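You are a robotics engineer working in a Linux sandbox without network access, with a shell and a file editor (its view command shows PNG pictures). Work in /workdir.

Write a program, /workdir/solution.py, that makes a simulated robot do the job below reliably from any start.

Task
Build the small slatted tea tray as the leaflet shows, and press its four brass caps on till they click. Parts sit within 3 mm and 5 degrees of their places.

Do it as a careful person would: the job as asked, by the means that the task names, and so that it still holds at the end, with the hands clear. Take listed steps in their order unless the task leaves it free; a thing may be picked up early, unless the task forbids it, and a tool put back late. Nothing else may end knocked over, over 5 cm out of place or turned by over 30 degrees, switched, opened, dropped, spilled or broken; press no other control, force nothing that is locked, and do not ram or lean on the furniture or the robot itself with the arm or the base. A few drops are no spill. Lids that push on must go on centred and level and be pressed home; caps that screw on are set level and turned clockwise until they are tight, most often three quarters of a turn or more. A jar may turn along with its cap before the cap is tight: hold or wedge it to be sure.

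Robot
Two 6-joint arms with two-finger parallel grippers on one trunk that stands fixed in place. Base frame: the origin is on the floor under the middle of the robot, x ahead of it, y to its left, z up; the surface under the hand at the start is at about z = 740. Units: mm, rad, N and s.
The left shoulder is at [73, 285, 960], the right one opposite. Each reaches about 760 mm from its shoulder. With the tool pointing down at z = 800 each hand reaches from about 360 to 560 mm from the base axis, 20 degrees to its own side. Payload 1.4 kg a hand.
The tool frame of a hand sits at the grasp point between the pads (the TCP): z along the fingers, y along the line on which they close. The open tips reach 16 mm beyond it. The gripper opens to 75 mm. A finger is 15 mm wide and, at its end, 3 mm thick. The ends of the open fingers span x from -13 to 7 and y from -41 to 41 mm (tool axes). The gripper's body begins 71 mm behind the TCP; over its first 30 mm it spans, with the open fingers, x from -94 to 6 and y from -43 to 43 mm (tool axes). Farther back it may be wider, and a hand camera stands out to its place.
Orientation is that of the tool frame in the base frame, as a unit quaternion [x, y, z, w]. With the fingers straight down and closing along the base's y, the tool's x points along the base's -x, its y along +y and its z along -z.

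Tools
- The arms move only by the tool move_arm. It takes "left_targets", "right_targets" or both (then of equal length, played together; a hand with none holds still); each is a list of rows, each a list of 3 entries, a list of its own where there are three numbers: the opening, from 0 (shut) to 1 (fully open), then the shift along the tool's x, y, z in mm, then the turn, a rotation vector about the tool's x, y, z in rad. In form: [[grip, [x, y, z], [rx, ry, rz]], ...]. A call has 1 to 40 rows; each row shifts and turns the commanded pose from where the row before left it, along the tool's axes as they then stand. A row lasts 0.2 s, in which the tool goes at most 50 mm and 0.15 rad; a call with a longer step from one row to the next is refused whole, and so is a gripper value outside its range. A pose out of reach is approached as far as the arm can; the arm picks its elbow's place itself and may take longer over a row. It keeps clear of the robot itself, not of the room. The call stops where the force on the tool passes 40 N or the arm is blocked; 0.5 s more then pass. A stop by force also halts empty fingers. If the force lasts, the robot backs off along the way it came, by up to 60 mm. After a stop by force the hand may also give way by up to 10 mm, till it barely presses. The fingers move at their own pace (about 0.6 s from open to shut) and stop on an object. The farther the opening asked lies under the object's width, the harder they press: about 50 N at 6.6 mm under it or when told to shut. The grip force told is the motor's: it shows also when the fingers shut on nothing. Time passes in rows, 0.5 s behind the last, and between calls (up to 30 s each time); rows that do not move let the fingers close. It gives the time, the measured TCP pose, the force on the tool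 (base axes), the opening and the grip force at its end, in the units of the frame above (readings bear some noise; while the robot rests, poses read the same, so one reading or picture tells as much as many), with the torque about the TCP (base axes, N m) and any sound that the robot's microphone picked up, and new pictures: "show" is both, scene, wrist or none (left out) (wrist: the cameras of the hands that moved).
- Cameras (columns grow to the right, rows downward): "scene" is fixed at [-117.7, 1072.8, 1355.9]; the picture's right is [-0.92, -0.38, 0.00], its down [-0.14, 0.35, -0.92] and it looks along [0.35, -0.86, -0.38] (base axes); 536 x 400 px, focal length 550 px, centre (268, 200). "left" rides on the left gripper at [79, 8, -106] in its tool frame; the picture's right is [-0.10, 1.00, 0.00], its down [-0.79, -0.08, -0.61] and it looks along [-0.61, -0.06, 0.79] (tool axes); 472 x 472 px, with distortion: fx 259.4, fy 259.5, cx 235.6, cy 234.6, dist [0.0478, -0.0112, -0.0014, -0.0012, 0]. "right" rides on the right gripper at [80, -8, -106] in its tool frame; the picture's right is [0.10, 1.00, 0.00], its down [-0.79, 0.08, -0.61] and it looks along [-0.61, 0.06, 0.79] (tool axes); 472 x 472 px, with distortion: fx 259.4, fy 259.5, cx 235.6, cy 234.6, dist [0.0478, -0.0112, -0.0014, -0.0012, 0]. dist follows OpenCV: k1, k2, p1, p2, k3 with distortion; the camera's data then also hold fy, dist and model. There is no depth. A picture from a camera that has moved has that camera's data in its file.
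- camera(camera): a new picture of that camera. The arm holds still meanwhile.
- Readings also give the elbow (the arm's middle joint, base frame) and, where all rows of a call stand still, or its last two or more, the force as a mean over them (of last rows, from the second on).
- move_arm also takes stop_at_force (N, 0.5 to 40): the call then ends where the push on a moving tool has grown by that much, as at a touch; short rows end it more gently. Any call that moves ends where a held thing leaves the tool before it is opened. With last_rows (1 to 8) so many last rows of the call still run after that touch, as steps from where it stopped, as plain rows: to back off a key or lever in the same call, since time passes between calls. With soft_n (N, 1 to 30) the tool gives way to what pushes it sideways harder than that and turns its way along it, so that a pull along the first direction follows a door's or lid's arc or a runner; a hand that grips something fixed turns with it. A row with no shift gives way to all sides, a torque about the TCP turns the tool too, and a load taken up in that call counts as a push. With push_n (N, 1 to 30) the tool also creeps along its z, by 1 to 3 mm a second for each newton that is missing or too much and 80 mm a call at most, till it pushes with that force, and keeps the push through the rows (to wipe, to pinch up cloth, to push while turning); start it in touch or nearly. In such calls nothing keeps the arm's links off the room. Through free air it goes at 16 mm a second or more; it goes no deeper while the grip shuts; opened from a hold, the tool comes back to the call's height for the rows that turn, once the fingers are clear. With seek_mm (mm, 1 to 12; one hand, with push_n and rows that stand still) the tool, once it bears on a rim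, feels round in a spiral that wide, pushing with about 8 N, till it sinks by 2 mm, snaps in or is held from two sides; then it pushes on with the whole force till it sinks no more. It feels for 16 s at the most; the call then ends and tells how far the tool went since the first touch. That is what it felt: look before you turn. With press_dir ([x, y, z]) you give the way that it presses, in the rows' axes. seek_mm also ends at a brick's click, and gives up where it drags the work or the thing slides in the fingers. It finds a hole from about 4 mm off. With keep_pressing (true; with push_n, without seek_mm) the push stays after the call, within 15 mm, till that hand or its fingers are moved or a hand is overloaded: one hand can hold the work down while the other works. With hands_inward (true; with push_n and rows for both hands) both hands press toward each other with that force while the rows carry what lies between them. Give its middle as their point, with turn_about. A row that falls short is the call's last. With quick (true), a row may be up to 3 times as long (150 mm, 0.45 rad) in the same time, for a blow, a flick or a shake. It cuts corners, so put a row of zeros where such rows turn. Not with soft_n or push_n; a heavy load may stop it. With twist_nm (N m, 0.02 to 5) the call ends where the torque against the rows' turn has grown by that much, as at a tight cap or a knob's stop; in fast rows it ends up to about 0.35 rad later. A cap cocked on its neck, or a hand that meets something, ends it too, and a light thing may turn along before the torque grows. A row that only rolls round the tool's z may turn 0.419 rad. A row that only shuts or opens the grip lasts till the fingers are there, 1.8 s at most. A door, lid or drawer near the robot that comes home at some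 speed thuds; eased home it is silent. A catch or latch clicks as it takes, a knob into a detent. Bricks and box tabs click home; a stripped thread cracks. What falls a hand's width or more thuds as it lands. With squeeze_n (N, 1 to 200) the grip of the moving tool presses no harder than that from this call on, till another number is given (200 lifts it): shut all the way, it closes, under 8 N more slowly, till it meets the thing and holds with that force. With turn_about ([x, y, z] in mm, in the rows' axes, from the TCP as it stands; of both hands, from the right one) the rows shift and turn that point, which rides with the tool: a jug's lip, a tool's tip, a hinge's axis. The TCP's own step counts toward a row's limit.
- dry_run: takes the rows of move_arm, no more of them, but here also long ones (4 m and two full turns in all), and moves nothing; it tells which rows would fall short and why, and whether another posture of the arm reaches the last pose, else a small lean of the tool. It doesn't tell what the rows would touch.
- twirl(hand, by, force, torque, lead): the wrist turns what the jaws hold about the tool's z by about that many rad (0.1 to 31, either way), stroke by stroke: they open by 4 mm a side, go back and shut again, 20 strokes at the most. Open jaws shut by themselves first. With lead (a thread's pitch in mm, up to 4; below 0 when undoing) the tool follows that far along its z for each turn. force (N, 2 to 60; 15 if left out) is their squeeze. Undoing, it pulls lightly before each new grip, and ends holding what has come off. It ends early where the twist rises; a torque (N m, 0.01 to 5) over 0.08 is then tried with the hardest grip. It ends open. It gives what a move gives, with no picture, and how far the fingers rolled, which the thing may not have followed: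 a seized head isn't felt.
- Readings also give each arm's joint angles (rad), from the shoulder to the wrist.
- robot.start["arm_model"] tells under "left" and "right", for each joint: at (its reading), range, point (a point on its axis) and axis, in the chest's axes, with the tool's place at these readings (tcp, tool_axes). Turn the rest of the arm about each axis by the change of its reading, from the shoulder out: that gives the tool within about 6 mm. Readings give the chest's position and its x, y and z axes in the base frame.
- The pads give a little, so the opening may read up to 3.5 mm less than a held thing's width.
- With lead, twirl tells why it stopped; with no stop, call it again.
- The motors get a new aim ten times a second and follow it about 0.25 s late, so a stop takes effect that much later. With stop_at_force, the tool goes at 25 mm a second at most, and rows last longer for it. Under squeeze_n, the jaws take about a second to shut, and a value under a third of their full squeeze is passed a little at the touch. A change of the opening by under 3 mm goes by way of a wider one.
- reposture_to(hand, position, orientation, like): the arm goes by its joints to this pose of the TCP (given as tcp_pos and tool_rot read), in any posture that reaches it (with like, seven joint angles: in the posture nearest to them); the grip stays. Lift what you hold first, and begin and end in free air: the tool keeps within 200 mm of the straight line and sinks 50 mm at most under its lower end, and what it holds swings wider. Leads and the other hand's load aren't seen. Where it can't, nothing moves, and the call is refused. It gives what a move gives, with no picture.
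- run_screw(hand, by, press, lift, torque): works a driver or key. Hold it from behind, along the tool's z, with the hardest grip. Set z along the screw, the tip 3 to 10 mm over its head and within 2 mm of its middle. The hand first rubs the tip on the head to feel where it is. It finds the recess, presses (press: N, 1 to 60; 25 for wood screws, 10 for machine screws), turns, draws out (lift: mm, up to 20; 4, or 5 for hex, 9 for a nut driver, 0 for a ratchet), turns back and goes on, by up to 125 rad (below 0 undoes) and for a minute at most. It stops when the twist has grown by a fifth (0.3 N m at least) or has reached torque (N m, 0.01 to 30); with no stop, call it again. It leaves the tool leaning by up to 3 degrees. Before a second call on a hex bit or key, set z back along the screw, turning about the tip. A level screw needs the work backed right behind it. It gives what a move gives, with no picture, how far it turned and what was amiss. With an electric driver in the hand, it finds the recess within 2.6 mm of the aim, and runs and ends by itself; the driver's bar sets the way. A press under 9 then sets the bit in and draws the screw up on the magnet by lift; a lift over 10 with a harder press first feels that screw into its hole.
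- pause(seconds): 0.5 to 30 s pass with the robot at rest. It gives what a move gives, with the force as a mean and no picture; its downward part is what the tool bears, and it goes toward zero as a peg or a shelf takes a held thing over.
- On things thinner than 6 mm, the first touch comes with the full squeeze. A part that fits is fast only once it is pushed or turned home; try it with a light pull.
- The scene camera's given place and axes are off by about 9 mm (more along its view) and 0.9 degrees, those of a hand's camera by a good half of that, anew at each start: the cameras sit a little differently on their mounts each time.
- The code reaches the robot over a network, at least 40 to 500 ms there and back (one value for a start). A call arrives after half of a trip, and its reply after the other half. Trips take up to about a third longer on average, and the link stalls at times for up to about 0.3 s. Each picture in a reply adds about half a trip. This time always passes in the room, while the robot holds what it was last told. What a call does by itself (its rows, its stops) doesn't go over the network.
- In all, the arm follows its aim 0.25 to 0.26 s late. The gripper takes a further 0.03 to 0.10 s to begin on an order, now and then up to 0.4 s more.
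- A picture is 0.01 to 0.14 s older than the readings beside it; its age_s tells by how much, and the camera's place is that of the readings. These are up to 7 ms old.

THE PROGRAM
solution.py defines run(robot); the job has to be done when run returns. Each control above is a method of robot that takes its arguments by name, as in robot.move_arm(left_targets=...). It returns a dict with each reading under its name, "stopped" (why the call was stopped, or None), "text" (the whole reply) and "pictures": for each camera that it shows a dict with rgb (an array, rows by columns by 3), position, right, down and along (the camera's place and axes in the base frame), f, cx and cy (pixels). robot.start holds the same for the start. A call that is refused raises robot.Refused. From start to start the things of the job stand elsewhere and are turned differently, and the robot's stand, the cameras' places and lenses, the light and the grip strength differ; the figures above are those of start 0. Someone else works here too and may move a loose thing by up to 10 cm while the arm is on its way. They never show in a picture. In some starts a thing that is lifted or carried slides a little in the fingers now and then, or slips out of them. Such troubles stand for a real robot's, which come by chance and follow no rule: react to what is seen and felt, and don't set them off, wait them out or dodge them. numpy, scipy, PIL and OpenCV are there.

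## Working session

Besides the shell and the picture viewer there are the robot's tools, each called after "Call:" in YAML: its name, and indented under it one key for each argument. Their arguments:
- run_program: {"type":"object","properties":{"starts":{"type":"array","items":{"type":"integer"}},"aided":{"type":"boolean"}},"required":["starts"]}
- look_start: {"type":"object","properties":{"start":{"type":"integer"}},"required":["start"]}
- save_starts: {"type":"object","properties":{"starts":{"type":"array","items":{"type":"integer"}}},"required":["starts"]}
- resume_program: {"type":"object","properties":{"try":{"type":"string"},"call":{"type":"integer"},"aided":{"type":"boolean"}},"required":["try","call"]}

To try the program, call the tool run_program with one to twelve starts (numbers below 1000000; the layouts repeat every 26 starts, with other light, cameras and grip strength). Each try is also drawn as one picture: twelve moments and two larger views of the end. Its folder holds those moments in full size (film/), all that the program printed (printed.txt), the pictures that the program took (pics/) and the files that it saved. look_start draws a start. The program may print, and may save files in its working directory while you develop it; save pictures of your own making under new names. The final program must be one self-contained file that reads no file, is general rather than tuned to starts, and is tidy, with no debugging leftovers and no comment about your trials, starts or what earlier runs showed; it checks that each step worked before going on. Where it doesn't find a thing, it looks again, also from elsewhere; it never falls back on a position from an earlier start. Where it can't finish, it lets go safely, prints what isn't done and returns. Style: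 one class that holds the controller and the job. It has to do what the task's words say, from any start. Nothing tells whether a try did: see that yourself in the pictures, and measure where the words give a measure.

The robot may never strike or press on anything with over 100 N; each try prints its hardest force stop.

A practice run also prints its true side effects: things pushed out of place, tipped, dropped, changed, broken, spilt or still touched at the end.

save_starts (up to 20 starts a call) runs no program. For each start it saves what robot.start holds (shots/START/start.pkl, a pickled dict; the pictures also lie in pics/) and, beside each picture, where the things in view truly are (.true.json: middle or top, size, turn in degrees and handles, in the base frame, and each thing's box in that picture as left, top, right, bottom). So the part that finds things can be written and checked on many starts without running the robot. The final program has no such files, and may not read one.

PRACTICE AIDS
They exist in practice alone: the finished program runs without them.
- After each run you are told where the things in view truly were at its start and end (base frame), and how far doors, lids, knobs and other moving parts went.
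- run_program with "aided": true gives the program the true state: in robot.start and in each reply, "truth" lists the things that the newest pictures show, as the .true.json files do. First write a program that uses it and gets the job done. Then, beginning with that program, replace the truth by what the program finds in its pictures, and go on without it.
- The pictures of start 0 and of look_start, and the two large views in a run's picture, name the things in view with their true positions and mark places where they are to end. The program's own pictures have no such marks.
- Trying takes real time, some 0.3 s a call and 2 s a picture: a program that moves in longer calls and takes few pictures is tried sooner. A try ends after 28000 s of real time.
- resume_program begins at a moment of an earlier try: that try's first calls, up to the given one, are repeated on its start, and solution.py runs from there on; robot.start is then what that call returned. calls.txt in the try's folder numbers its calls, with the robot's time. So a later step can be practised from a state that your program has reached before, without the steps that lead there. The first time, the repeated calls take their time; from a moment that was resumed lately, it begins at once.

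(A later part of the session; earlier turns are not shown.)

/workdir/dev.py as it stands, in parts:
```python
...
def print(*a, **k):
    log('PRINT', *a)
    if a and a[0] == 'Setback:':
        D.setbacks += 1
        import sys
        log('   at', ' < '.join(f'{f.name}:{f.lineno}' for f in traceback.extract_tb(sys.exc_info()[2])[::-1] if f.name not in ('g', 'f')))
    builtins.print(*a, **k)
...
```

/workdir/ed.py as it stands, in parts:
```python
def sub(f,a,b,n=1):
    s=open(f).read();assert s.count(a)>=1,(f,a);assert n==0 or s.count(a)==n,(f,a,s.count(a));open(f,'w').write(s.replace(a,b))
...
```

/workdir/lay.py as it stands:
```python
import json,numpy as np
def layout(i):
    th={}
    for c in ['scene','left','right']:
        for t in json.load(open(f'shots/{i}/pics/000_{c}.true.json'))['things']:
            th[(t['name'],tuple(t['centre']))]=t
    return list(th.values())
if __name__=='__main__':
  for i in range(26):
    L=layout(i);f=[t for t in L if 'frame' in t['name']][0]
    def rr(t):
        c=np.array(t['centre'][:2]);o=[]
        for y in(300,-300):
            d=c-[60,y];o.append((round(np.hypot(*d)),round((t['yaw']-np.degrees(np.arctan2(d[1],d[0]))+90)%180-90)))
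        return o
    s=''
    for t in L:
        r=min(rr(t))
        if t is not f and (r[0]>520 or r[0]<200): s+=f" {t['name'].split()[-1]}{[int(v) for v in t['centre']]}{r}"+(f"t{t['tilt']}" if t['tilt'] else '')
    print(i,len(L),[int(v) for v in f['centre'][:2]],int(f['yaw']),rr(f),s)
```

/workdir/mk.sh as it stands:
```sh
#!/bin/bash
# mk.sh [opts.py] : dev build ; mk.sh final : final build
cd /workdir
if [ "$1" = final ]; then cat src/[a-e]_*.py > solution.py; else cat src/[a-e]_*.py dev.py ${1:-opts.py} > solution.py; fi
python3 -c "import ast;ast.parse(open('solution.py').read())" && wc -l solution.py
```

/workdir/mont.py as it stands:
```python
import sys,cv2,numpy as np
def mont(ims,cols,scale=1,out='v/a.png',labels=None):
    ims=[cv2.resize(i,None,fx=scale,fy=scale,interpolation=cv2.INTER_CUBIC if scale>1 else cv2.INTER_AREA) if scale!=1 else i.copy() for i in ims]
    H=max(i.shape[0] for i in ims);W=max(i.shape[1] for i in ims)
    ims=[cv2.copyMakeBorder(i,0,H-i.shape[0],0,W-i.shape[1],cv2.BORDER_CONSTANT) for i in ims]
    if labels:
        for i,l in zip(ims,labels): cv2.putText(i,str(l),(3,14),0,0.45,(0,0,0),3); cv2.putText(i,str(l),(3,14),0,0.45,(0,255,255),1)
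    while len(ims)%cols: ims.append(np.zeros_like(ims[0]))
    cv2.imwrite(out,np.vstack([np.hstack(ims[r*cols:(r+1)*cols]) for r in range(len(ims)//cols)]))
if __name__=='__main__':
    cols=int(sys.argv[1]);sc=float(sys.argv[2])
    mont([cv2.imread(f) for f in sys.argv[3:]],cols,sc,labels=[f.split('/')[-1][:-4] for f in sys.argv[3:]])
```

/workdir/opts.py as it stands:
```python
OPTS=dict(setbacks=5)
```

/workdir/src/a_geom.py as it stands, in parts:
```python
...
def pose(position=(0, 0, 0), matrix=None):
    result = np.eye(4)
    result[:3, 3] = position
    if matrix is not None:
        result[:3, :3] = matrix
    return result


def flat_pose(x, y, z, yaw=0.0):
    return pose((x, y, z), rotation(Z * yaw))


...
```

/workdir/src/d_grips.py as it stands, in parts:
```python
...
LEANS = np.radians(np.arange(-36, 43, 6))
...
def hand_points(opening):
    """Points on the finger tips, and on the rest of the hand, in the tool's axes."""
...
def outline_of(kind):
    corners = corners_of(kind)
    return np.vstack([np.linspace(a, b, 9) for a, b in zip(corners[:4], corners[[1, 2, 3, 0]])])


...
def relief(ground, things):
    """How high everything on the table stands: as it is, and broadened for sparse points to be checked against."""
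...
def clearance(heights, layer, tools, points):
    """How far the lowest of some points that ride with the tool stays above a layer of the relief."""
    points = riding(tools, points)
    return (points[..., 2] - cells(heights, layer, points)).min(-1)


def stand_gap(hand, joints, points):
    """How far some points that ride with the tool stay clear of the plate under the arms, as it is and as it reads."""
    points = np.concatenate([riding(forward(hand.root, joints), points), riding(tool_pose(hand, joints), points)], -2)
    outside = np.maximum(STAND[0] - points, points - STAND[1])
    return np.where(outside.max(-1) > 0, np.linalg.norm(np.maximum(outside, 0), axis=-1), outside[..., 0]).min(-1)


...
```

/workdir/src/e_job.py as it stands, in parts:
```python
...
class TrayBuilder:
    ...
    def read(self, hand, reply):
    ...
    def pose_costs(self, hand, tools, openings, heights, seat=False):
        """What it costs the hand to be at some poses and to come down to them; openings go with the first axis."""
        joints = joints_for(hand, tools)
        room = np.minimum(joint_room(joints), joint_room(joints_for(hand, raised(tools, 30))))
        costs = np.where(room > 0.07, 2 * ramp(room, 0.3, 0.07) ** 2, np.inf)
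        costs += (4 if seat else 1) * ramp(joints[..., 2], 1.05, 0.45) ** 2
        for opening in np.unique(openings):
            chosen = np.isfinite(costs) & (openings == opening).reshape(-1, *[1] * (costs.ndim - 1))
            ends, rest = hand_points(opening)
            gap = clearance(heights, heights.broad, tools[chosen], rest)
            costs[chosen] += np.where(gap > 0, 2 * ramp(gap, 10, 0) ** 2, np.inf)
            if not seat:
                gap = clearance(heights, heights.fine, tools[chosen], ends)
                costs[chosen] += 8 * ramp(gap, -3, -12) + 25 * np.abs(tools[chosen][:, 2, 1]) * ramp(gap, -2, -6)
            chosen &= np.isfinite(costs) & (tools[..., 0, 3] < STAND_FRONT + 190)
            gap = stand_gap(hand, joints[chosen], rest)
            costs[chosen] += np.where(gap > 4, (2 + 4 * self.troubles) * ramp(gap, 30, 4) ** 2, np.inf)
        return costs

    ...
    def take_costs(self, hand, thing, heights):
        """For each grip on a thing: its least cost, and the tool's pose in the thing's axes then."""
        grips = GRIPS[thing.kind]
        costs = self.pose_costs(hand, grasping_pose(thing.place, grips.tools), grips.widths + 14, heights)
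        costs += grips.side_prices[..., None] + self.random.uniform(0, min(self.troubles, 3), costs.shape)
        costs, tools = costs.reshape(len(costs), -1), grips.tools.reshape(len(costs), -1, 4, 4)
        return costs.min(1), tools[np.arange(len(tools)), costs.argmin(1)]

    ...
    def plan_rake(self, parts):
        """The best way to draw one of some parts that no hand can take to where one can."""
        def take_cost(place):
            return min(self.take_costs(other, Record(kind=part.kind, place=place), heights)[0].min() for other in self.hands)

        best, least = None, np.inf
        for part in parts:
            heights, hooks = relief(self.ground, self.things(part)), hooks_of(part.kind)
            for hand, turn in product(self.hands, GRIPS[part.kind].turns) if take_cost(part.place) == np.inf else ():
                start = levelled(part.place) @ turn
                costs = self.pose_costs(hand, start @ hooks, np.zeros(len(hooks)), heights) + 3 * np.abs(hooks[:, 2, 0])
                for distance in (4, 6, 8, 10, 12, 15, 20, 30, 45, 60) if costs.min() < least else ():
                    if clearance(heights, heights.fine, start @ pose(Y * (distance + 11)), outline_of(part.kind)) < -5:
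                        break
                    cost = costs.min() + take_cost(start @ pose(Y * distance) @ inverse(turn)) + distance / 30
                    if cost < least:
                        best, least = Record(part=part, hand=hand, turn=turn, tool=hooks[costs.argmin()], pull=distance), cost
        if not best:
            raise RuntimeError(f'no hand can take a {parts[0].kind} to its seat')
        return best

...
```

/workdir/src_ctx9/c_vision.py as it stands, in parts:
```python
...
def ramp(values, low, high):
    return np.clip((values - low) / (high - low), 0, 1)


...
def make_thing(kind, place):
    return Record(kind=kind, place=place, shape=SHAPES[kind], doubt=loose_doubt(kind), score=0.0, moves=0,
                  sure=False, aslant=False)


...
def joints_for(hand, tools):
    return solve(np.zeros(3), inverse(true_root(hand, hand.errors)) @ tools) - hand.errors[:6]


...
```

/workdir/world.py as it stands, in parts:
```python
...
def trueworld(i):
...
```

```bash
cd /workdir && cat t50.py lg.sh allmock.sh && cat dev.py && cat ed.py
```

```text
exec(open('off.py').read());exec(open('world.py').read())
from itertools import product
for i,kind,p in [(5,'slat',(173,246,740,-90)),(7,'slat',(166,300,740,-90)),(7,'slat',(178,300,740,-90)),(7,'slat',(182,300,740,-90)),(7,'slat',(186,300,740,-90)),(20,'slat',(734,388,740,-67)),(17,'cap',(732,-95,740,0)),(17,'bearer',(786,277,744,-31)),(1,'bearer',(796,323,740,-37))]:
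    w=trueworld(i);w.parts=[];t=make_thing(kind,flat_pose(*p[:3],np.radians(p[3])));H=relief(w.ground,[w.frame]);ok=False
    for h in w.hands:
        c,T=w.take_costs(h,t,H)
        for k in np.argsort(c)[:1]:
            if np.isfinite(c[k]): ok=True;q=joints_for(h,t.place@T[k]);print(i,kind,p,h.name,round(c[k],1),T[k][:3,3],'lean',np.degrees(LEANS[k%len(LEANS)]).round(),'side',np.degrees(np.arcsin(T[k][2,1])).round(),q,'gap',stand_gap(h,q,hand_points(28)[1]).round())
    t0=time.time()
    try:
        r=w.plan_rake([t]);T=t.place@r.turn@r.tool;q=joints_for(r.hand,T);print('   rake',r.hand.name,r.pull,T[:3,3],T[:3,2],T[:3,0],q,stand_gap(r.hand,q,hand_points(0)[1]).round(),round(time.time()-t0,1))
    except RuntimeError as e: print('   ',e)
#!/bin/bash
# lg.sh run_start [from to] : compact log
f=runs/$1/log.txt
grep -v " loose \| held \| frame frame\| review [a-z]* mer\| seat_views \|  land \|closed\|picked True\|inserted True\|MARK\|shows .* True" $f | cut -c1-${W:-150} | sed -n "${2:-1},${3:-400}p"
cd /workdir; export OMP_NUM_THREADS=1 OPENBLAS_NUM_THREADS=1
python3 mock.py $(seq 0 2 25) > m_a.txt 2>&1 & python3 mock.py $(seq 1 2 25) > m_b.txt 2>&1; wait; cat m_a.txt m_b.txt | sort -n | cut -c1-420


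# ================================================================ DEV ONLY
import pickle, time as _t, traceback, builtins
np.set_printoptions(precision=1, suppress=True, linewidth=200)
LOG = open('log.txt', 'w')
D = Record(job=None, n=0, calls=0, views=[], opts={}, fits=[], odd=set(), setbacks=0, truth=None, tries={})
def log(*a):
    t = D.job.reply['time_s'] if D.job and D.job.reply else 0
    builtins.print(f'[{D.calls} {t:.0f}s]', *a, file=LOG, flush=True)
def print(*a, **k):
    log('PRINT', *a)
    if a and a[0] == 'Setback:':
        D.setbacks += 1
        import sys
        log('   at', ' < '.join(f'{f.name}:{f.lineno}' for f in traceback.extract_tb(sys.exc_info()[2])[::-1] if f.name not in ('g', 'f')))
    builtins.print(*a, **k)
def fmt(step): return f'{step[:3]} {np.degrees(step[3:])}'
def overlay(v, items):
    S = 2
    im = cv2.resize(np.clip(balanced(v.rgb)[..., ::-1], 0, 255).astype(np.uint8), None, fx=S, fy=S, interpolation=cv2.INTER_CUBIC)
    for it in items:
        e = visible_edges(v, *it)
        for u, o in zip(e.pixels, e.outline):
            cv2.circle(im, tuple(((u + .5) * S * 16 - 8).astype(int)), 12, (0, 255, 0) if o else (255, 255, 0), -1, cv2.LINE_AA, 4)
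    return im[:700]
def truth_near(kind, place):
    best = None
    mid = apply(place, Z * (33 if kind == 'frame' else SIZES[kind][2] / 2))
    for t in (D.truth or []):
        if plain_kind(kind) in t['name'] and 'board' not in t['name'] and 'centre' in t:
            d = mid - t['centre']
            if best is None or np.linalg.norm(d) < np.linalg.norm(best[0]): best = d, t
    return best
def vs_truth(kind, place):
    b = truth_near(kind, place)
    return '' if b is None else f'| err {b[0]}'
_observe = TrayBuilder.observe
def observe(view, thing, doubt, others, needed, margin=0.0):
    before = thing.place
    f = _observe(view, thing, doubt, others, needed, margin)
    import sys
    who = sys._getframe(1).f_code.co_name
    if hasattr(view, 'n') and who != 'examine':
        bl = [(inverse(view.camera @ f.place) @ o.place, o.shape.boxes + [[-margin], [margin]]) for o in others]
        if who != 'identify':
            if who != 'review' or not any(i[0] is thing.shape for i in view.items): view.items.append((thing.shape, f.place, bl))
            if not D.opts.get('quiet'): cv2.imwrite(f'v{view.n:03d}.jpg', overlay(view, view.items), [1, 85])
            log(f'  v{view.n} {who[8:] if who.startswith('observe') else who} {thing.kind} mer {f.merit:.2f} sup {f.support:.2f} s{f.surprise} n {f.seen:.0f} moved', fmt(to_step(inverse(before) @ thing.place)), 'sd', np.sqrt(np.diag(thing.doubt))[:3], vs_truth(thing.kind, thing.place), '' if f.good else 'BAD')
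        D.fits.append(Record(n=view.n, who=who, kind=thing.kind, before=before, place=view.camera @ f.place, doubt=doubt, others=[(o.kind if hasattr(o, 'kind') else 'frame', o.place) for o in others], merit=f.merit, filled=[s.filled for s in D.job.seats], errors=view.hand.errors))
    return f
TrayBuilder.observe = staticmethod(observe)
_view = TrayBuilder.view
def view(self, hand):
    v = _view(self, hand); D.n += 1; v.n = D.n; v.items = []
    D.truth = self.reply.get('truth')
    D.views.append(Record(n=v.n, png=cv2.imencode('.png', self.reply['pictures'][hand.name]['rgb'])[1], lens=v.lens, joints=v.joints, width=v.width, hand=hand.number, truth=D.truth, call=D.calls))
    return v
TrayBuilder.view = view
def wrap(name, before=None, after=None):
    f = getattr(TrayBuilder, name)
    def g(self, *a, **k):
        if before: before(self, *a, **k)
        r = f(self, *a, **k)
        if after: after(self, r, *a, **k)
        return r
    setattr(TrayBuilder, name, g)
def a_play(s, r, hand, path, look=False, **k):
    if D.opts.get('moves') and s.heights is not None:
        g = tool_pose(hand, hand.goal)
        log(f'    play {len(path)} z {g[2,3]-TABLE:.1f} off', hand.tool[:3, 3] - g[:3, 3], 'q', (hand.joints - hand.goal) * 1e3, 'F', np.round(s.reply[hand.name + '_contact_force']), 'w', hand.width)
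wrap('play', after=a_play)
def a_stock(s, r, *a):
    log('STOCK', ' '.join(f'{p.kind}{np.round(p.place[:3,3]).astype(int).tolist()}:{p.score:.2f}' for p in s.parts))
    log('frame', s.frame.place[:3, 3], np.degrees(heading(s.frame.place)).round(1))
    dump()
wrap('take_stock', after=a_stock)
def b_grasp(s, plan):
    A = plan.tool[:3, :3]
    log(f'GRASP {plan.part.kind} {plan.hand.name} cost {plan.costs.min() if hasattr(plan, "costs") else 0:.1f} direct {getattr(plan, "direct", None)} at', plan.part.place[:3, 3], 'tool', plan.tool[:3, 3], 'lean', np.degrees(np.arcsin(A[2, 0])).round(), 'side', np.degrees(np.arcsin(A[2, 1])).round())
wrap('grasp', before=b_grasp, after=lambda s, r, plan: log('  closed', plan.hand.width, 'hold', fmt(to_step(inverse(plan.tool @ np.eye(4)) @ inverse(plan.hand.hold)))))
wrap('pick', after=lambda s, r, plan: log('  picked', r, 'tips', apply(inverse(plan.hand.hold), hand_points(plan.hand.width)[0])[:, 2].min().round(1)))
wrap('insert', before=lambda s, hand, seat, mouth: log('INSERT', seat.kind, seat.place[:3, 3], 'q', np.round(joints_for(hand, s.frame.place @ mouth @ inverse(hand.hold)), 2).tolist()), after=lambda s, r, *a: log('  inserted', r))
def a_enter(s, r, hand, mouth, aim, attempt):
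    D.tries[hand.held.kind] = D.tries.get(hand.held.kind, 0) + 1
    log(f'  enter {hand.held.kind} #{attempt} shift', r[0], f'depth {r[1]:.1f}', 'F', np.round(s.reply[hand.name + '_contact_force']))
wrap('enter', after=a_enter)
wrap('lower', after=lambda s, r, hand, tool, h: log('  lowered', (hand.tool[:3, 3] - tool[:3, 3]), 'F', np.round(s.reply[hand.name + '_contact_force'])))
wrap('press', after=lambda s, r, hand, *a: log('  press', r))
wrap('release', before=lambda s, hand, seat: log('  release at', fmt(to_step(inverse(s.frame.place @ seat.place) @ hand.tool @ hand.hold))))
wrap('identify', after=lambda s, r, part: log('IDENTIFY', part.kind, part.place[:3, 3], np.degrees(heading(part.place)).round(), vs_truth(part.kind, part.place)))
wrap('rake', before=lambda s, plan: log('RAKE', plan.part.kind, plan.hand.name, plan.part.place[:3, 3], 'pull', plan.pull, 'tool z', plan.tool[:3, 2]), after=lambda s, r, plan: log('  raked', plan.part.place[:3, 3], vs_truth(plan.part.kind, plan.part.place)))
wrap('put_down', before=lambda s, hand: log('PUT DOWN', hand.held.kind))
wrap('drag', before=lambda s, plan: log('DRAG to', plan.goal[:3, 3], np.degrees(heading(plan.goal)).round()))
wrap('review', after=lambda s, r, seat, *v: log('  REVIEW', seat.kind, seat.place[:3, 3], r, seat.filled))
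wrap('mark', after=lambda s, r, seat, filled: log('MARK', seat.kind, seat.place[:3, 3], filled))
wrap('regain', before=lambda s, hand: log('REGAIN'))
wrap('look_round', before=lambda s: log('LOOK ROUND'))
_land = TrayBuilder.land
def land(s, hand, tool, *a, **k):
    D.landing = []
    r = _land(s, hand, tool, *a, **k)
    L = D.landing; D.landing = None
    log('    land', ' '.join(f'{e}' for e, q, t in L), 'q', L[-1][1], 'trim', np.round(hand.trim * 1e3).astype(int))
    if D.opts.get('moves'):
        for e, q, t in L: log('       ', e, q, t)
    return r
TrayBuilder.land = land
def a_play2(s, r, hand, path, look=False, **k):
    if getattr(D, 'landing', None) is not None and len(path) > 1:
        D.landing.append((hand.tool[:3, 3] - tool_pose(hand, hand.goal)[:3, 3], np.round((hand.joints - hand.goal) * 1e3).astype(int), np.round(hand.trim * 1e3).astype(int)))
wrap('play', after=a_play2)
def checkpoint(s, *a, **k):
    if getattr(D, 'ground', None) is not s.ground:
        D.ground, D.ground_at = s.ground, D.calls
        pickle.dump(s.ground, open(f'ground{D.calls}.pkl', 'wb'))
    state = {k: v for k, v in vars(s).items() if k not in ('robot', 'ground', 'heights', 'reply')}
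    pickle.dump((state, D.ground_at), open(f'ck{D.calls}.pkl', 'wb'))
wrap('fetch', before=checkpoint)
def restore(s, run, call):
    state, at = pickle.load(open(f'/workdir/runs/{run}/ck{call}.pkl', 'rb'))
    vars(s).update(state); s.ground = pickle.load(open(f'/workdir/runs/{run}/ground{at}.pkl', 'rb')); s.update_heights(); D.calls = call
class Spy:
    def __init__(s, r): s.r = r; s.start = r.start; s.Refused = r.Refused
    def __getattr__(s, n):
        def f(**k):
            D.calls += 1
            r = getattr(s.r, n)(**k)
            odd = [l for l in r['text'].splitlines() if not l.startswith(('left_', 'right_', 'time_s', 'chest', 'stopped')) and 'picture' not in l and 'joints allow' not in l]
            odd = [l for l in odd if l not in D.odd or 'heard' in l]; D.odd.update(odd)
            if odd and n == 'move_arm': log('TEXT', ' | '.join(odd)[:200])
            if r.get('stopped'): log('STOP', n, r['stopped'])
            if n != 'move_arm': log('call', n, r['text'][:100].replace('\n', ' | '))
            return r
        return f
def dump():
    j = D.job
    hands = [Record(**{k: v for k, v in vars(h).items() if k != 'held'}) for h in j.hands]
    pickle.dump(dict(views=D.views, fits=D.fits, hands=hands), open('views.pkl', 'wb'))
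def run(robot):
    global SETBACKS
    D.opts = OPTS
    SETBACKS = OPTS.get('setbacks', SETBACKS)
    D.job = job = TrayBuilder(Spy(robot))
    try:
        OPTS.get('main', TrayBuilder.build)(job)
    except Exception:
        log(traceback.format_exc()); builtins.print(traceback.format_exc()[-200:])
    dump()
    import resource; log('MEM', resource.getrusage(0).ru_maxrss // 1024, 'cpu', round(_t.process_time()))
    print('filled', ''.join(s.kind[0] if s.filled else '-' for s in job.seats), job.reply['time_s'], D.calls, D.tries)
def sub(f,a,b,n=1):
    s=open(f).read();assert s.count(a)>=1,(f,a);assert n==0 or s.count(a)==n,(f,a,s.count(a));open(f,'w').write(s.replace(a,b))
A='src/a_geom.py';C='src/c_vision.py';E='src/e_job.py';B='src/b_shapes.py';G='src/d_grips.py'
def between(f,a,b,new):
    s=open(f).read();i=s.index(a);k=s.index(b,i);open(f,'w').write(s[:i]+new+s[k:])
```

```bash
cd /workdir && cat world.py && cat > t51.py <<'EOF'
exec(open('off.py').read());exec(open('world.py').read())
for i,y in [(5,246),(7,300)]:
  for x in range(164,192,2):
    w=trueworld(i);w.parts=[];t=make_thing('slat',flat_pose(x,y,740,np.radians(-90)));H=relief(w.ground,[w.frame])
    out=[]
    for h in w.hands:
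        c,T=w.take_costs(h,t,H);k=np.argmin(c)
        if np.isfinite(c[k]):
            q=joints_for(h,t.place@T[k]);out.append((h.name,round(c[k],1),np.degrees(np.arcsin(T[k][2,1])).round(),np.degrees(LEANS[k%len(LEANS)]).round(),stand_gap(h,q,hand_points(28)[1]).round()))
    print(i,x,out, 'clear',[round(float(clearance(H,H.fine,t.place@pose(Y*d),outline_of('slat')))) for d in (8,11,14)])
EOF
python3 t51.py; cat shots/5/pics/*scene*.true.json | head -c 3000
```

```text
# true worlds for offline planning; exec after off.py
def ideal_hands():
    return [Record(number=n,name=nm,side=1-2*n,root=np.array([60,300*(1-2*n),959.9]),errors=np.zeros(UNKNOWNS),held=None) for n,nm in enumerate(('left','right'))]
def true_boards(L):
    from collections import Counter
    sl=[t for t in L if 'slat' in t['name'] and 'board' not in t['name'] and abs(t['centre'][2]-755)<1 and abs(abs(t['yaw'])-90)<.6]
    y=Counter(t['centre'][1] for t in sl).most_common(1)[0][0]
    x=[x for x in 365+50*np.arange(-1,5) if sum(min(abs(t['centre'][0]-(x-150+43.1*k)) for k in range(8))<1.5 for t in sl if t['centre'][1]==y)==sum(t['centre'][1]==y for t in sl)]
    return (x[0] if x else 415,y)
def true_things(i):
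    out=[]
    for t in layout(i):
        k=t['name'].split()[-1]
        if k in SIZES: out.append(Record(kind=k,shape=SHAPES[k],place=flat_pose(*t['centre'][:2],t['centre'][2]-(33 if k=='frame' else SIZES[k][2]/2),np.radians(t['yaw'])),tilt=t['tilt'],t=t,doubt=doubt_of(1,1)))
    return out
def pan_board(i,T):
    best=None
    for x in 410+50*np.arange(-1,4):
        for y in(-260,-310,-360):
            s=0
            for t in T:
                if t.kind in('pan','rail','cap','frame'):
                    c=apply(t.place,rectangle(SIZES[t.kind][0]/2,SIZES[t.kind][1]/2,0));ins=((abs(c[:,0]-x)<160)&(abs(c[:,1]-y)<115)).mean();z=t.t['foot_top_z'][0]
                    s+=(ins>.2)==(z>745) if not t.tilt else ins>0
                    if abs(abs(t.t['yaw'])-90)<.6 and z>745 and t.t['centre'][1]==y: s+=2+(abs(t.t['centre'][0]-x-80)<1)*(t.kind=='pan')*3
            if best is None or s>best[0]: best=s,x,y
    return best[1:]
def trueworld(i):
    j=blank(ideal_hands());T=true_things(i)
    j.frame=[t for t in T if t.kind=='frame'][0];j.parts=[t for t in T if t.kind!='frame']
    shape=(len(np.arange(MAP_LOW[1],MAP_HIGH[1],CELL)),len(np.arange(MAP_LOW[0],MAP_HIGH[0],CELL)))
    g=Record(low=np.array(MAP_LOW,float),seen=np.ones(shape,bool),rise=np.zeros(shape),other=np.zeros(shape,bool))
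    g.table=covered(g,flat_pose(530,-50,0),730,1100)
    g.boards=covered(g,flat_pose(*true_boards(layout(i)),0),340,230)|covered(g,flat_pose(*pan_board(i,T),0),320,230)
    j.ground=g;j.update_heights();return j
5 164 [] clear [0, 0, 0]
5 166 [] clear [0, 0, 0]
5 168 [] clear [0, 0, 0]
5 170 [] clear [0, 0, 0]
5 172 [] clear [0, 0, 0]
5 174 [] clear [0, 0, -8]
5 176 [('left', np.float64(9.0), np.float64(-28.0), np.float64(0.0), np.float64(5.0)), ('right', np.float64(8.0), np.float64(28.0), np.float64(18.0), np.float64(4.0))] clear [0, 0, -8]
5 178 [('left', np.float64(8.3), np.float64(-28.0), np.float64(-6.0), np.float64(5.0)), ('right', np.float64(7.7), np.float64(28.0), np.float64(18.0), np.float64(6.0))] clear [0, -8, -8]
5 180 [('left', np.float64(8.4), np.float64(-24.0), np.float64(0.0), np.float64(5.0)), ('right', np.float64(7.2), np.float64(24.0), np.float64(12.0), np.float64(5.0))] clear [-8, -8, -8]
5 182 [('left', np.float64(8.0), np.float64(-24.0), np.float64(0.0), np.float64(7.0)), ('right', np.float64(7.3), np.float64(24.0), np.float64(18.0), np.float64(6.0))] clear [-8, -8, -8]
5 184 [('left', np.float64(11.7), np.float64(28.0), np.float64(18.0), np.float64(12.0)), ('right', np.float64(10.5), np.float64(28.0), np.float64(18.0), np.float64(12.0))] clear [-8, -8, -8]
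5 186 [('left', np.float64(21.2), np.float64(-24.0), np.float64(-6.0), np.float64(8.0)), ('right', np.float64(17.1), np.float64(20.0), np.float64(12.0), np.float64(5.0))] clear [-8, -8, -8]
5 188 [('left', np.float64(20.8), np.float64(-24.0), np.float64(-6.0), np.float64(10.0)), ('right', np.float64(16.8), np.float64(20.0), np.float64(12.0), np.float64(7.0))] clear [-8, -8, -8]
5 190 [('left', np.float64(18.2), np.float64(-20.0), np.float64(-6.0), np.float64(6.0)), ('right', np.float64(16.6), np.float64(20.0), np.float64(12.0), np.float64(9.0))] clear [-8, -8, -8]
7 164 [] clear [0, 0, 0]
7 166 [] clear [0, 0, 0]
7 168 [] clear [0, 0, 0]
7 170 [] clear [0, 0, 0]
7 172 [] clear [0, 0, 0]
7 174 [] clear [0, 0, -8]
7 176 [('left', np.float64(9.8), np.float64(28.0), np.float64(18.0), np.float64(4.0))] clear [0, 0, -8]
7 178 [('left', np.float64(9.4), np.float64(28.0), np.float64(18.0), np.float64(6.0)), ('right', np.float64(8.0), np.float64(28.0), np.float64(24.0), np.float64(5.0))] clear [0, -8, -8]
7 180 [('left', np.float64(12.4), np.float64(28.0), np.float64(-12.0), np.float64(4.0)), ('right', np.float64(12.2), np.float64(28.0), np.float64(24.0), np.float64(7.0))] clear [-8, -8, -8]
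7 182 [('left', np.float64(12.2), np.float64(-28.0), np.float64(18.0), np.float64(10.0)), ('right', np.float64(8.2), np.float64(24.0), np.float64(24.0), np.float64(5.0))] clear [-8, -8, -8]
7 184 [('left', np.float64(11.8), np.float64(28.0), np.float64(18.0), np.float64(12.0)), ('right', np.float64(11.7), np.float64(28.0), np.float64(24.0), np.float64(11.0))] clear [-8, -8, -8]
7 186 [('left', np.float64(22.3), np.float64(24.0), np.float64(30.0), np.float64(7.0)), ('right', np.float64(20.3), np.float64(24.0), np.float64(24.0), np.float64(9.0))] clear [-8, -8, -8]
7 188 [('left', np.float64(21.9), np.float64(24.0), np.float64(30.0), np.float64(9.0)), ('right', np.float64(17.1), np.float64(20.0), np.float64(24.0), np.float64(5.0))] clear [-8, -8, -8]
7 190 [('left', np.float64(21.5), np.float64(24.0), np.float64(18.0), np.float64(14.0)), ('right', np.float64(16.8), np.float64(20.0), np.float64(24.0), np.float64(7.0))] clear [-8, -8, -8]
{"time_s": 0.0, "things": [{"name": "tea tray frame", "centre": [392.0, 1.0, 773.0], "size": [228.0, 152.0, 66.0], "yaw": 176.0, "tilt": 0, "foot_top_z": [740.0, 806.0], "box": [166, 197, 318, 274]}, {"name": "small drip pan", "centre": [484.0, -387.0, 759.0], "size": [197.0, 125.0, 23.0], "yaw": 61.0, "tilt": 0, "foot_top_z": [748.0, 771.0], "box": [219, 162, 309, 192]}, {"name": "tray slat", "centre": [215.0, 220.0, 755.0], "size": [198.0, 14.0, 14.0], "yaw": -90.0, "tilt": 0, "foot_top_z": [748.0, 762.0], "box": [284, 282, 331, 368]}, {"name": "tray slat", "centre": [258.0, 220.0, 755.0], "size": [198.0, 14.0, 14.0], "yaw": -90.0, "tilt": 0, "foot_top_z": [748.0, 762.0], "box": [249, 277, 303, 361]}, {"name": "tray slat", "centre": [331.0, 250.0, 755.0], "size": [198.0, 14.0, 14.0], "yaw": 87.0, "tilt": 0, "foot_top_z": [748.0, 762.0], "box":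 [179, 280, 254, 363]}, {"name": "tray slat", "centre": [387.0, 220.0, 755.0], "size": [198.0, 14.0, 14.0], "yaw": -90.0, "tilt": 0, "foot_top_z": [748.0, 762.0], "box": [154, 266, 224, 342]}, {"name": "tray slat", "centre": [438.0, 292.0, 755.0], "size": [198.0, 14.0, 14.0], "yaw": -87.0, "tilt": 0, "foot_top_z": [748.0, 762.0], "box": [89, 281, 172, 365]}, {"name": "notched bearer", "centre": [479.0, 228.0, 757.0], "size": [139.0, 10.0, 18.0], "yaw": 92.0, "tilt": 0, "foot_top_z": [748.0, 766.0], "box": [104, 265, 159, 321]}, {"name": "end rail", "centre": [239.0, -509.0, 746.0], "size": [152.0, 24.0, 12.0], "yaw": 160.0, "tilt": 0, "foot_top_z": [740.0, 752.0], "box": [343, 167, 384, 180]}, {"name": "notched bearer", "centre": [525.0, 292.0, 757.0], "size": [139.0, 10.0, 18.0], "yaw": -73.0, "tilt": 0, "foot_top_z": [748.0, 766.0], "box": [56, 278, 100, 341]}, {"name": "end rail", "centre": [227.0, -370.0, 754.0], "size": [152.0, 24.0, 12.0], "yaw": 179.0, "tilt": 0, "foot_top_z": [748.0, 760.0], "box": [335, 182, 380, 194]}, {"name": "brass cap", "centre": [358.0, -212.0, 755.0], "size": [16.0, 16.0, 14.0], "yaw": 55.0, "tilt": 0, "foot_top_z": [748.0, 762.0], "box": [291, 201, 298, 209]}, {"name": "brass cap", "centre": [437.0, -110.0, 747.0], "size": [16.0, 16.0, 14.0], "yaw": 77.0, "tilt": 0, "foot_top_z": [740.0, 754.0]}, {"name": "brass cap", "centre": [449.0, -170.0, 747.0], "size": [16.0, 16.0, 14.0], "yaw": 115.0, "tilt": 0, "foot_top_z": [740.0, 754.0]}, {"name": "brass cap", "centre": [211.0, -143.0, 747.0], "size": [16.0, 16.0, 14.0], "yaw": -108.0, "tilt": 0, "foot_top_z": [740.0, 754.0], "box": [354, 224, 362, 233]}, {"name": "slat board", "centre": [365.0, 220.0, 744.0], "size": [230.0, 340.0, 8.0], "yaw": -90.0, "tilt": 0, "foot_top_z": [740.0, 748.0],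 "box": [55, 257, 338, 383]}]}
```

```bash
cd /workdir && python3 - <<'EOF'
from ed import *
sub(E,"np.where(gap > 4, (2 + 4 * self.troubles) * ramp(gap, 30, 4) ** 2, np.inf)","np.where(gap > 2, (2 + 4 * self.troubles) * ramp(gap, 30, 2) ** 2, np.inf)")
sub(E,"start @ pose(Y * (distance + 11))","start @ pose(Y * (distance + 8))")
EOF
echo "OPTS=dict(setbacks=12)" > opts.py; ./mk.sh; python3 t50.py; python3 t51.py | head -9; time bash allmock.sh
```

```text
2222 solution.py
5 slat (173, 246, 740, -90) left 9.3 [35.    3.95 19.78] lean 0.0 side -28.0 [-0.6   0.48  2.39  0.69 -0.27 -1.03] gap 2.0
    no hand can take a slat to its seat
   rake left 12 [161.97 303.   759.7 ] [-0.78 -0.   -0.62] [-0.  1.  0.] [-0.17  0.79  2.25  1.   -0.14 -1.46] 15.0 0.1
7 slat (178, 300, 740, -90) left 9.1 [77.78  4.35 20.53] lean 18.0 side 28.0 [-0.41  0.47  2.41  0.83  0.11  1.93] gap 6.0
7 slat (178, 300, 740, -90) right 7.7 [79.5   4.22 20.3 ] lean 30.0 side 28.0 [1.17 1.12 1.1  0.54 0.6  0.15] gap 4.0
    no hand can take a slat to its seat
7 slat (182, 300, 740, -90) left 12.0 [-77.78   4.35  20.53] lean 18.0 side -28.0 [ 0.4   0.48  2.4   0.84 -0.11 -1.92] gap 10.0
7 slat (182, 300, 740, -90) right 8.0 [78.66  3.49 20.28] lean 24.0 side 24.0 [1.2  1.21 0.87 0.78 0.52 0.21] gap 5.0
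    no hand can take a slat to its seat
7 slat (186, 300, 740, -90) left 22.1 [44.5   3.41 20.09] lean 30.0 side 24.0 [-0.43  0.47  2.43  0.84  0.31  1.98] gap 7.0
7 slat (186, 300, 740, -90) right 17.1 [78.66  2.9  20.46] lean 24.0 side 20.0 [1.21 1.18 0.92 0.74 0.45 0.22] gap 3.0
    no hand can take a slat to its seat
   rake left 45 [738.88 386.81 759.7 ] [ 0.72  0.31 -0.62] [ 0.39 -0.92  0.  ] [ 0.14  1.27  1.07 -0.08  0.2   1.74] 418.0 0.1
    no hand can take a cap to its seat
17 bearer (786, 277, 744, -31) left 6.4 [-66.02  -0.99  17.98] lean 42.0 side 16.0 [ 0.02  1.4   0.57  0.41 -0.19 -0.6 ] gap 415.0
    no hand can take a bearer to its seat
1 bearer (796, 323, 740, -37) left 6.5 [-66.02  -2.52  19.1 ] lean 42.0 side 28.0 [ 0.09  1.38  0.69  0.23 -0.19 -0.84] gap 436.0
    no hand can take a bearer to its seat
5 164 [] clear [0, 0, 0]
5 166 [] clear [0, 0, 0]
5 168 [] clear [0, 0, 0]
5 170 [] clear [0, 0, 0]
5 172 [] clear [0, 0, 0]
5 174 [('left', np.float64(9.1), np.float64(-28.0), np.float64(0.0), np.float64(3.0)), ('right', np.float64(8.0), np.float64(28.0), np.float64(18.0), np.float64(2.0))] clear [0, 0, -8]
5 176 [('left', np.float64(8.4), np.float64(-28.0), np.float64(-6.0), np.float64(3.0)), ('right', np.float64(7.7), np.float64(28.0), np.float64(18.0), np.float64(4.0))] clear [0, 0, -8]
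5 178 [('left', np.float64(8.1), np.float64(-28.0), np.float64(-6.0), np.float64(5.0)), ('right', np.float64(6.4), np.float64(24.0), np.float64(12.0), np.float64(3.0))] clear [0, -8, -8]
5 180 [('left', np.float64(8.2), np.float64(-24.0), np.float64(0.0), np.float64(5.0)), ('right', np.float64(6.9), np.float64(24.0), np.float64(12.0), np.float64(5.0))] clear [-8, -8, -8]
0 1052s 358c 18cpu (14, 'cR') pR BLIND:frame27@77 bR bL sR sR sR sR sL sL rR rR cR cR cR cR |
1 918s 305c 45cpu (16, 'pR') cL> cR> DRAGR[452,12]26 pR bL bL bL bL bL bL bL bL | Setback: the fingers closed to 5.5 mm on the bearer Setback: the fingers closed to 5.5 mm on the bearer Setback: the fingers closed to 5.5 mm on the bearer
2 1044s 356c 18cpu (16, 'sR') pR BLIND:frame27@77 bL bL sL sL sL sL sL sR rR rR cR cL cL cR |
3 904s 304c 25cpu (5, 'bL8') pR bL> bR bL7 bL8 bL7s24 bL9s24 bL7 bL8 bL7 bL8s24 | Setback: the fingers closed to 5.5 mm on the bearer Setback: the fingers closed to 5.5 mm on the bearer Setback: the fingers closed to 5.5 mm on the bearer
4 874s 292c 27cpu (13, 'pR') cL> DRAGR[382,13]3 pR BLIND:frame0@113 BLIND:frame23@113 BLIND:frame2@76 bL bL bL bL bL bL bL bL | Setback: the fingers closed to 5.5 mm on the bearer Setback: the fingers closed to 5.5 mm on the bearer Setback: the fingers closed to 5.5 mm on the bearer
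5 1062s 344c 14cpu (17, 'sL') pR bL bL sL sL sL sR sR | Setback: no slat is in sight Setback: no slat is in sight Setback: no slat is in sight
6 1479s 485c 25cpu (16, 'sR') pR bL bL sR sL sL sL sL sR rL rR cL cR cR | Setback: no cap is in sight Setback: no cap is in sight Setback: no cap is in sight
7 1090s 381c 21cpu (11, 'sR10s28') pR bL bL sL sL sL sL sL RAKEslat12 sR10s28 sR14s28 sR18s28 sR21s28 sL26s28 sL28s28 sL31s28 sL35s28 | Setback: the fingers closed to 9.5 mm on the slat Setback: the fingers closed to 9.5 mm on the slat Setback: the fingers closed to 9.5 mm on the slat
8 880s 286c 15cpu (19, 'pR') pR bL bL bL bL bL bL bL bL bL | Setback: the fingers closed to 5.5 mm on the bearer Setback: the fingers closed to 5.5 mm on the bearer Setback: the fingers closed to 5.5 mm on the bearer
9 784s 262c 39cpu (17, 'pR') pR bL bL bL bL bL bL bL bL | Setback: the fingers closed to 5.5 mm on the bearer Setback: the fingers closed to 5.5 mm on the bearer Setback: the fingers closed to 5.5 mm on the bearer
10 1299s 444c 21cpu (18, 'pR') pR bL bL sL sR sL sR sL sL sL sL sL rR rL cR cL cR cR | Setback: the fingers closed to 9.5 mm on the slat Setback: the fingers closed to 9.5 mm on the slat Setback: the fingers closed to 9.5 mm on the slat
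11 839s 296c 22cpu (12, 'bL15s32') pR bL> bR NOVIEW bL14s32 bL15s32 bL15s32 bL15> NOVIEW bL15s32 bL15s32 bL14> bL15> | Setback: the fingers closed to 5.5 mm on the bearer Setback: the fingers closed to 5.5 mm on the bearer Setback: the fingers closed to 5.5 mm on the bearer
12 1080s 361c 18cpu (9, 'cR') pR bL bL sL sR sL sL sR sR rR rR cR cR cR cR |
13 881s 286c 40cpu (16, 'bL') pR BLIND:frame27@77 bL bL bL bL bL bL bL bL bL | Setback: the fingers closed to 5.5 mm on the bearer Setback: the fingers closed to 5.5 mm on the bearer Setback: the fingers closed to 5.5 mm on the bearer
14 837s 285c 22cpu (18, 'pR') sL> DRAGL[363,39]-39 pR BLIND:frame27@77 bL bL bL bL bL bL bL bL | Setback: the fingers closed to 5.5 mm on the bearer Setback: the fingers closed to 5.5 mm on the bearer Setback: the fingers closed to 5.5 mm on the bearer
15 976s 321c 45cpu (17, 'pR') cL> cR> cR> DRAGR[375,-76]3 pR bL bL bL bL bL bL bL bL | Setback: the fingers closed to 5.5 mm on the bearer Setback: the fingers closed to 5.5 mm on the bearer Setback: the fingers closed to 5.5 mm on the bearer
16 829s 273c 27cpu (14, 'pR') DRAGL[369,0]20 pR BLIND:frame28@114 bLs24 bLs24 bLs24 bLs24 bLs24 bLs24 bLs24 bLs24 | Setback: the fingers closed to 5.5 mm on the bearer Setback: the fingers closed to 5.5 mm on the bearer Setback: the fingers closed to 5.5 mm on the bearer
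17 963s 329c 91cpu (5, 'bL12s32') sL> cL> sL> cL> DRAGL[369,0]20 pR bL10s32 bL10s32 bL11s32 bL12s32 bL11s32 bL11s32 bL10s32 bL10s32 | Setback: the fingers closed to 5.5 mm on the bearer Setback: the fingers closed to 5.5 mm on the bearer Setback: the fingers closed to 5.5 mm on the bearer
18 1153s 397c 30cpu (4, 'fRT') rL> DRAGR[403,-62]-4 pR bL bL sL sL sL sL sL sL rL rR cL cR cR fRT cL |
19 1121s 374c 21cpu (17, 'sR') pR BLIND:frame27@77 bL bL sL sR sL sL sL sL rR rL cR cR> cL cR cR |
20 1114s 392c 25cpu (14, 'rake') DRAGL[438,41]3 pR BLIND:frame27@77 bL bL sL sL sL sL sL RAKEslat45 sL5s24 sL6s24 sL6s24 sL6s24 sL5s24 sL6s24 sL6s24 sL6s24 | Setback: the fingers closed to 9.5 mm on the slat Setback: the fingers closed to 9.5 mm on the slat Setback: the fingers closed to 9.5 mm on the slat
21 888s 288c 53cpu (7, 'bL13s32') pR bL bL11s28 bL11s28 bL12s28 bL12>s28 bL11s28 bL12>s28 bL13s32 bL12>s28 | Setback: the fingers closed to 5.5 mm on the bearer Setback: the fingers closed to 5.5 mm on the bearer Setback: the fingers closed to 5.5 mm on the bearer
22 1154s 407c 29cpu (15, 'sL') cR> DRAGL[369,-4]-6 pR bL bL sL sL sL sL sL sL sL sL sL sL sL sL sL | Setback: the fingers closed to 9.5 mm on the slat Setback: the fingers closed to 9.5 mm on the slat Setback: the fingers closed to 9.5 mm on the slat
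23 883s 289c 27cpu (17, 'pR') cL> DRAGL[448,-18]4 pR bL bL bL bL bL bL bL bL | Setback: the fingers closed to 5.5 mm on the bearer Setback: the fingers closed to 5.5 mm on the bearer Setback: the fingers closed to 5.5 mm on the bearer
24 999s 328c 34cpu (13, 'uR5>T') rR> uR5>T DRAGL[369,-45]6 pR bL bL bL bL bL bL bL bL bL | Setback: the fingers closed to 5.5 mm on the bearer Setback: the fingers closed to 5.5 mm on the bearer Setback: the fingers closed to 5.5 mm on the bearer
25 1556s 545c 22cpu (16, 'sL') pR bR bL sR sR sR sR sR sL rR rR cR cR DROP6 cR cR cR DROP44 | Setback: the cap is not seen at its seat Setback: no hand can take a cap to its seat Setback: no hand can take a cap to its seat
real	7m47.395s
user	12m44.896s
sys	0m5.886s
```

```bash
cd /workdir && cat mock.py | cut -c1-260
```

```text
exec(open('off.py').read());exec(open('world.py').read())
from scipy.spatial.transform import Rotation as Rot
import traceback
FRICTION=FRICTION*0;STIFFNESS=STIFFNESS*1e3
LENS=Record(fx=259.4,fy=259.5,cx=235.6,cy=234.6,dist=np.array([0.0478,-0.0112,-0.0014,-0.0012,0]))
def mount(n):
    s=1-2*n;r=unit(np.array([-.1*s,1,0]));a=unit(np.array([-.61,-.06*s,.79]));r=unit(r-a*(r@a));return pose((79.5,8*s,-106),np.array([r,np.cross(a,r),a]).T)
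def surface(g,p): return TABLE+8*cells(g,g.boards,p)
class Fake:
    class Refused(Exception): pass
    def __init__(s,i):
        w=trueworld(i);s.g=w.ground;s.t=0;s.ev=[];s.calls=0
        s.frame=make_thing('frame',w.frame.place);s.parts=[]
        for p in w.parts:
            k=p.kind
            if k=='cap' and p.tilt>45: k='upturned cap' if p.tilt>135 else 'fallen cap'
            s.parts.append(make_thing(k,p.place))
        s.seats=make_seats()
        s.T={'left':pose((274,-13,973),DOWN),'right':pose((280,-277,971),DOWN)};s.w={'left':75.,'right':75.};s.held={'left':None,'right':None};s.heard=''
        s.start=s.reply();s.start['chest position']=[0,0,959.9];s.worst=(99,'');s.H=None
    def reply(s):
        r=dict(text=s.heard,stopped=None,time_s=s.t,pictures={});s.heard=''
        for n,h in enumerate(s.T):
            r[h+'_tcp_pos']=s.T[h][:3,3].copy();r[h+'_tool_rot']=Rot.from_matrix(s.T[h][:3,:3]).as_quat();r[h+'_gripper_width']=s.w[h]
            c=s.T[h]@mount(n);r['pictures'][h]=dict(position=c[:3,3],right=c[:3,0],down=c[:3,1],along=c[:3,2])
        return r
    def all(s): return [s.frame]+s.parts
    def move_arm(s,show=None,**k):
        (key,rows),=k.items();h=key.split('_')[0];s.calls+=1;s.t+=.7+.2*len(rows);root=np.array([60,300 if h=='left' else -300,959.9])
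        for g,d,r in rows:
            s.T[h]=T=s.T[h]@pose(d,rotation(r));o=g*75
            if joint_room(solve(root,T))<-.012: s.ev.append('LIMIT')
            if s.held[h] is None:
                if o<1 and s.w[h]>1:
                    pad=apply(T,PAD)
                    for t in s.all():
                        q=apply(inverse(t.place),pad);L=np.array(SIZES[t.kind])
                        if (abs(q[:2])<L[:2]/2+3).all() and -2<q[2]<L[2]+6:
                            hold=inverse(T)@t.place;ax=abs(hold[1,:2]).argmax()
                            s.w[h]={'frame':(14,12),'pan':(50,12),'fallen bearer':(6,18)}.get(t.kind,(16,L[1]))[ax]-1.5
                            s.held[h]=t;t.hold=hold if t is s.frame else squared(hold,t.kind);s.H=None;break
                if s.held[h] is None: s.w[h]=o
            elif o>s.w[h]:
                t=s.held[h];s.held[h]=None;s.w[h]=o;s.H=None;s.settle(t)
            t=s.held[h]
            if t is not None:
                t.place=T@t.hold
                if t.kind=='cap' and s.seat_of(t) and not getattr(t,'snapped',0): s.heard='heard: snap';t.snapped=1
            if s.H is None: s.H=relief(s.g,[x for x in s.all() if x is not t])
            tips,rest=hand_points(s.w[h]);c=clearance(s.H,s.H.fine,T,rest)
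            if c<s.worst[0]: s.worst=(round(float(c)),s.what)
            if t is not None and t is not s.frame and 'cap' not in t.kind:
                c=clearance(s.H,s.H.fine,t.place,outline_of(t.kind))
                if c<-5 and np.linalg.norm((t.place-s.frame.place)[:2,3])>125 and 'SCRAPE'+s.what not in s.ev: s.ev.append('SCRAPE'+s.what)
        return s.reply()
    def seat_of(s,t):
        for seat in s.seats:
            if seat.kind==t.kind and np.linalg.norm((s.frame.place@seat.place-t.place)[:3,3])<3.5: return seat
    def settle(s,t):
        seat=s.seat_of(t)
        if seat:
            seat.filled=True;s.parts=[p for p in s.parts if p is not t];s.frame.shape=tray_shape(s.seats);return
        if t is not s.frame:
            if t.kind in TURNED and t.place[2,2]<.7: t.kind,q=TURNED[t.kind];t.shape=SHAPES[t.kind];t.place=t.place@q
            if t.place[2,2]<.9: s.ev.append('TILT')
        t.place=levelled(t.place);z=surface(s.g,t.place[:3,3])
        if abs(z-t.place[2,3])>5: s.ev.append(f'DROP{t.place[2,3]-z:.0f}')
        t.place[2,3]=z
        if t is s.frame and (covered(s.g,t.place,228,152)&s.g.boards).sum()>20: s.ev.append('ONBOARD')
class Mock(TrayBuilder):
    def view(s,hand):
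        v=Record(hand=hand,lens=LENS,joints=hand.joints,width=hand.width,camera=camera_pose(hand,hand.joints));v.free=gripper_mask(LENS,(472,472),mount_pose(hand),v.width,3);return v
    def calibrate(s):
        for h in s.hands: h.trim*=0
        for h in s.hands: s.park(h)
        s.frame=make_thing('frame',s.robot.frame.place)
    def look_round(s):
        for h in sorted(s.hands,key=lambda h:h.parked): s.survey(h)
        s.frame.place=s.robot.frame.place
    def take_stock(s,v):
        s.ground=s.robot.g;s.ground.blocked=~s.ground.table;s.parts=[make_thing(plain_kind(p.kind),p.place) for p in s.robot.parts];s.update_heights()
    def identify(s,part):
        n=len(list(s.close_views(apply(part.place,Z*7),93,4)))
        t=min(s.robot.parts,key=lambda t:np.linalg.norm((t.place-part.place)[:3,3]));part.kind,part.shape,part.place,part.sure=t.kind,t.shape,t.place,True
        if n<4: s.robot.ev.append('NOVIEW')
    def observe(s,view,thing,doubt,others,needed,margin=0):
        R=s.robot;mid=lambda t:apply(t.place,Z*SIZES[t.kind][2]/2)
        C=[t for t in R.all()+[make_thing(x.kind,R.frame.place@x.place) for x in R.seats if x.filled] if plain_kind(t.kind)==plain_kind(thing.kind)]
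        t=min(C,key=lambda t:np.linalg.norm(mid(t)-mid(thing)));good=np.linalg.norm(mid(t)-mid(thing))<12
        e=visible_edges(view,thing.shape,inverse(view.camera)@thing.place,[(inverse(thing.place)@o.place,o.shape.boxes) for o in others]);n=e.weight@e.outline
        if n<(0 if 'cap' in thing.kind else 30 if thing is s.frame else 15): R.ev.append(f'BLIND:{thing.kind}{n:.0f}@{view.hand.tool[2,3]-TABLE:.0f}')
        if good and t.kind==thing.kind and len(GRIPS[t.kind].turns)<3: thing.place=min(t.place@GRIPS[t.kind].turns,key=lambda p:abs(p-thing.place)[:3,:3].sum())
        return Record(good=good,merit=float(good),seen=n,surprise=0)
    def review(s,seat,*v):
        n=len(list(s.seat_views(seat)))
        if n<4: s.robot.ev.append('NOSEATVIEW')
        s.mark(seat,any(x.filled and np.allclose(x.place,seat.place) for x in s.robot.seats));return seat.filled
    def pick(s,plan):
        A=plan.tool[:3,:3];side=abs(np.degrees(np.arcsin(A[2,1])));s.robot.what=plan.part.kind[0]+plan.hand.name[0].upper()+(f'{plan.costs.min():.0f}' if plan.costs.min()>5 else '')+('' if plan.direct else '>')+('T' if plan.part.kind in TURNED else '')+(f's{si
        s.robot.ev.append(s.robot.what);return super().pick(plan)
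    def rake(s,plan):
        s.robot.what='rake';t=min(s.robot.parts,key=lambda t:np.linalg.norm((t.place-plan.part.place)[:3,3]));d=(plan.part.place@plan.turn)[:3,1]*plan.pull;s.robot.ev.append(f'RAKE{t.kind}{np.linalg.norm(d):.0f}')
        o=s.observe_loose;n=[0]
        def f(*a):
            n[0]+=1
            if n[0]==2: t.place=pose(d)@t.place;s.robot.H=None
            o(*a)
        s.observe_loose=f
        try: super().rake(plan)
        finally: del s.observe_loose
    def drag(s,plan):
        s.robot.what='drag';s.robot.ev.append(f'DRAG{plan.hand.name[0].upper()}{plan.goal[:2,3].astype(int).tolist()}{np.degrees(heading(inverse(s.frame.place)@plan.goal)):.0f}'.replace(' ',''));super().drag(plan)
if __name__=='__main__':
  for i in map(int,sys.argv[1:]) if len(sys.argv)>1 else range(26):
    t0=time.time();R=Fake(i);R.what='';j=Mock(R);out=[];print=lambda *a:out.append(' '.join(map(str,a)))
    try: j.build()
    except Exception: out.append(traceback.format_exc()[-500:])
    del print;print(i,f'{R.t:.0f}s {R.calls}c {time.time()-t0:.0f}cpu',R.worst,*R.ev,'|',*[o for o in out if 'built' not in o][:3],flush=True)
```

```bash
cd /workdir && python3 - <<'EOF'
from ed import *
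sub('mock.py',"if o<1 and s.w[h]>1:","if o<s.w[h]-1 and len(rows)==1 or o<1 and s.w[h]>1:")
sub('mock.py',"""                            s.w[h]={'frame':(14,12),'pan':(50,12),'fallen bearer':(6,18)}.get(t.kind,(16,L[1]))[ax]-1.5
""","""                            wd={'frame':(14,12),'pan':(50,12),'fallen bearer':(6,18)}.get(t.kind,(16,L[1]))[ax]-1.5
                            if o>wd: continue
                            s.w[h]=wd
""")
EOF
python3 mock.py 7 | cut -c1-400; nproc
```

```text
7 1058s 360c 23cpu (11, 'sR10s28') pR bL bL sL sL sL sL sL RAKEslat12 sR10s28 rL rL cR cL cR cR |
2
```

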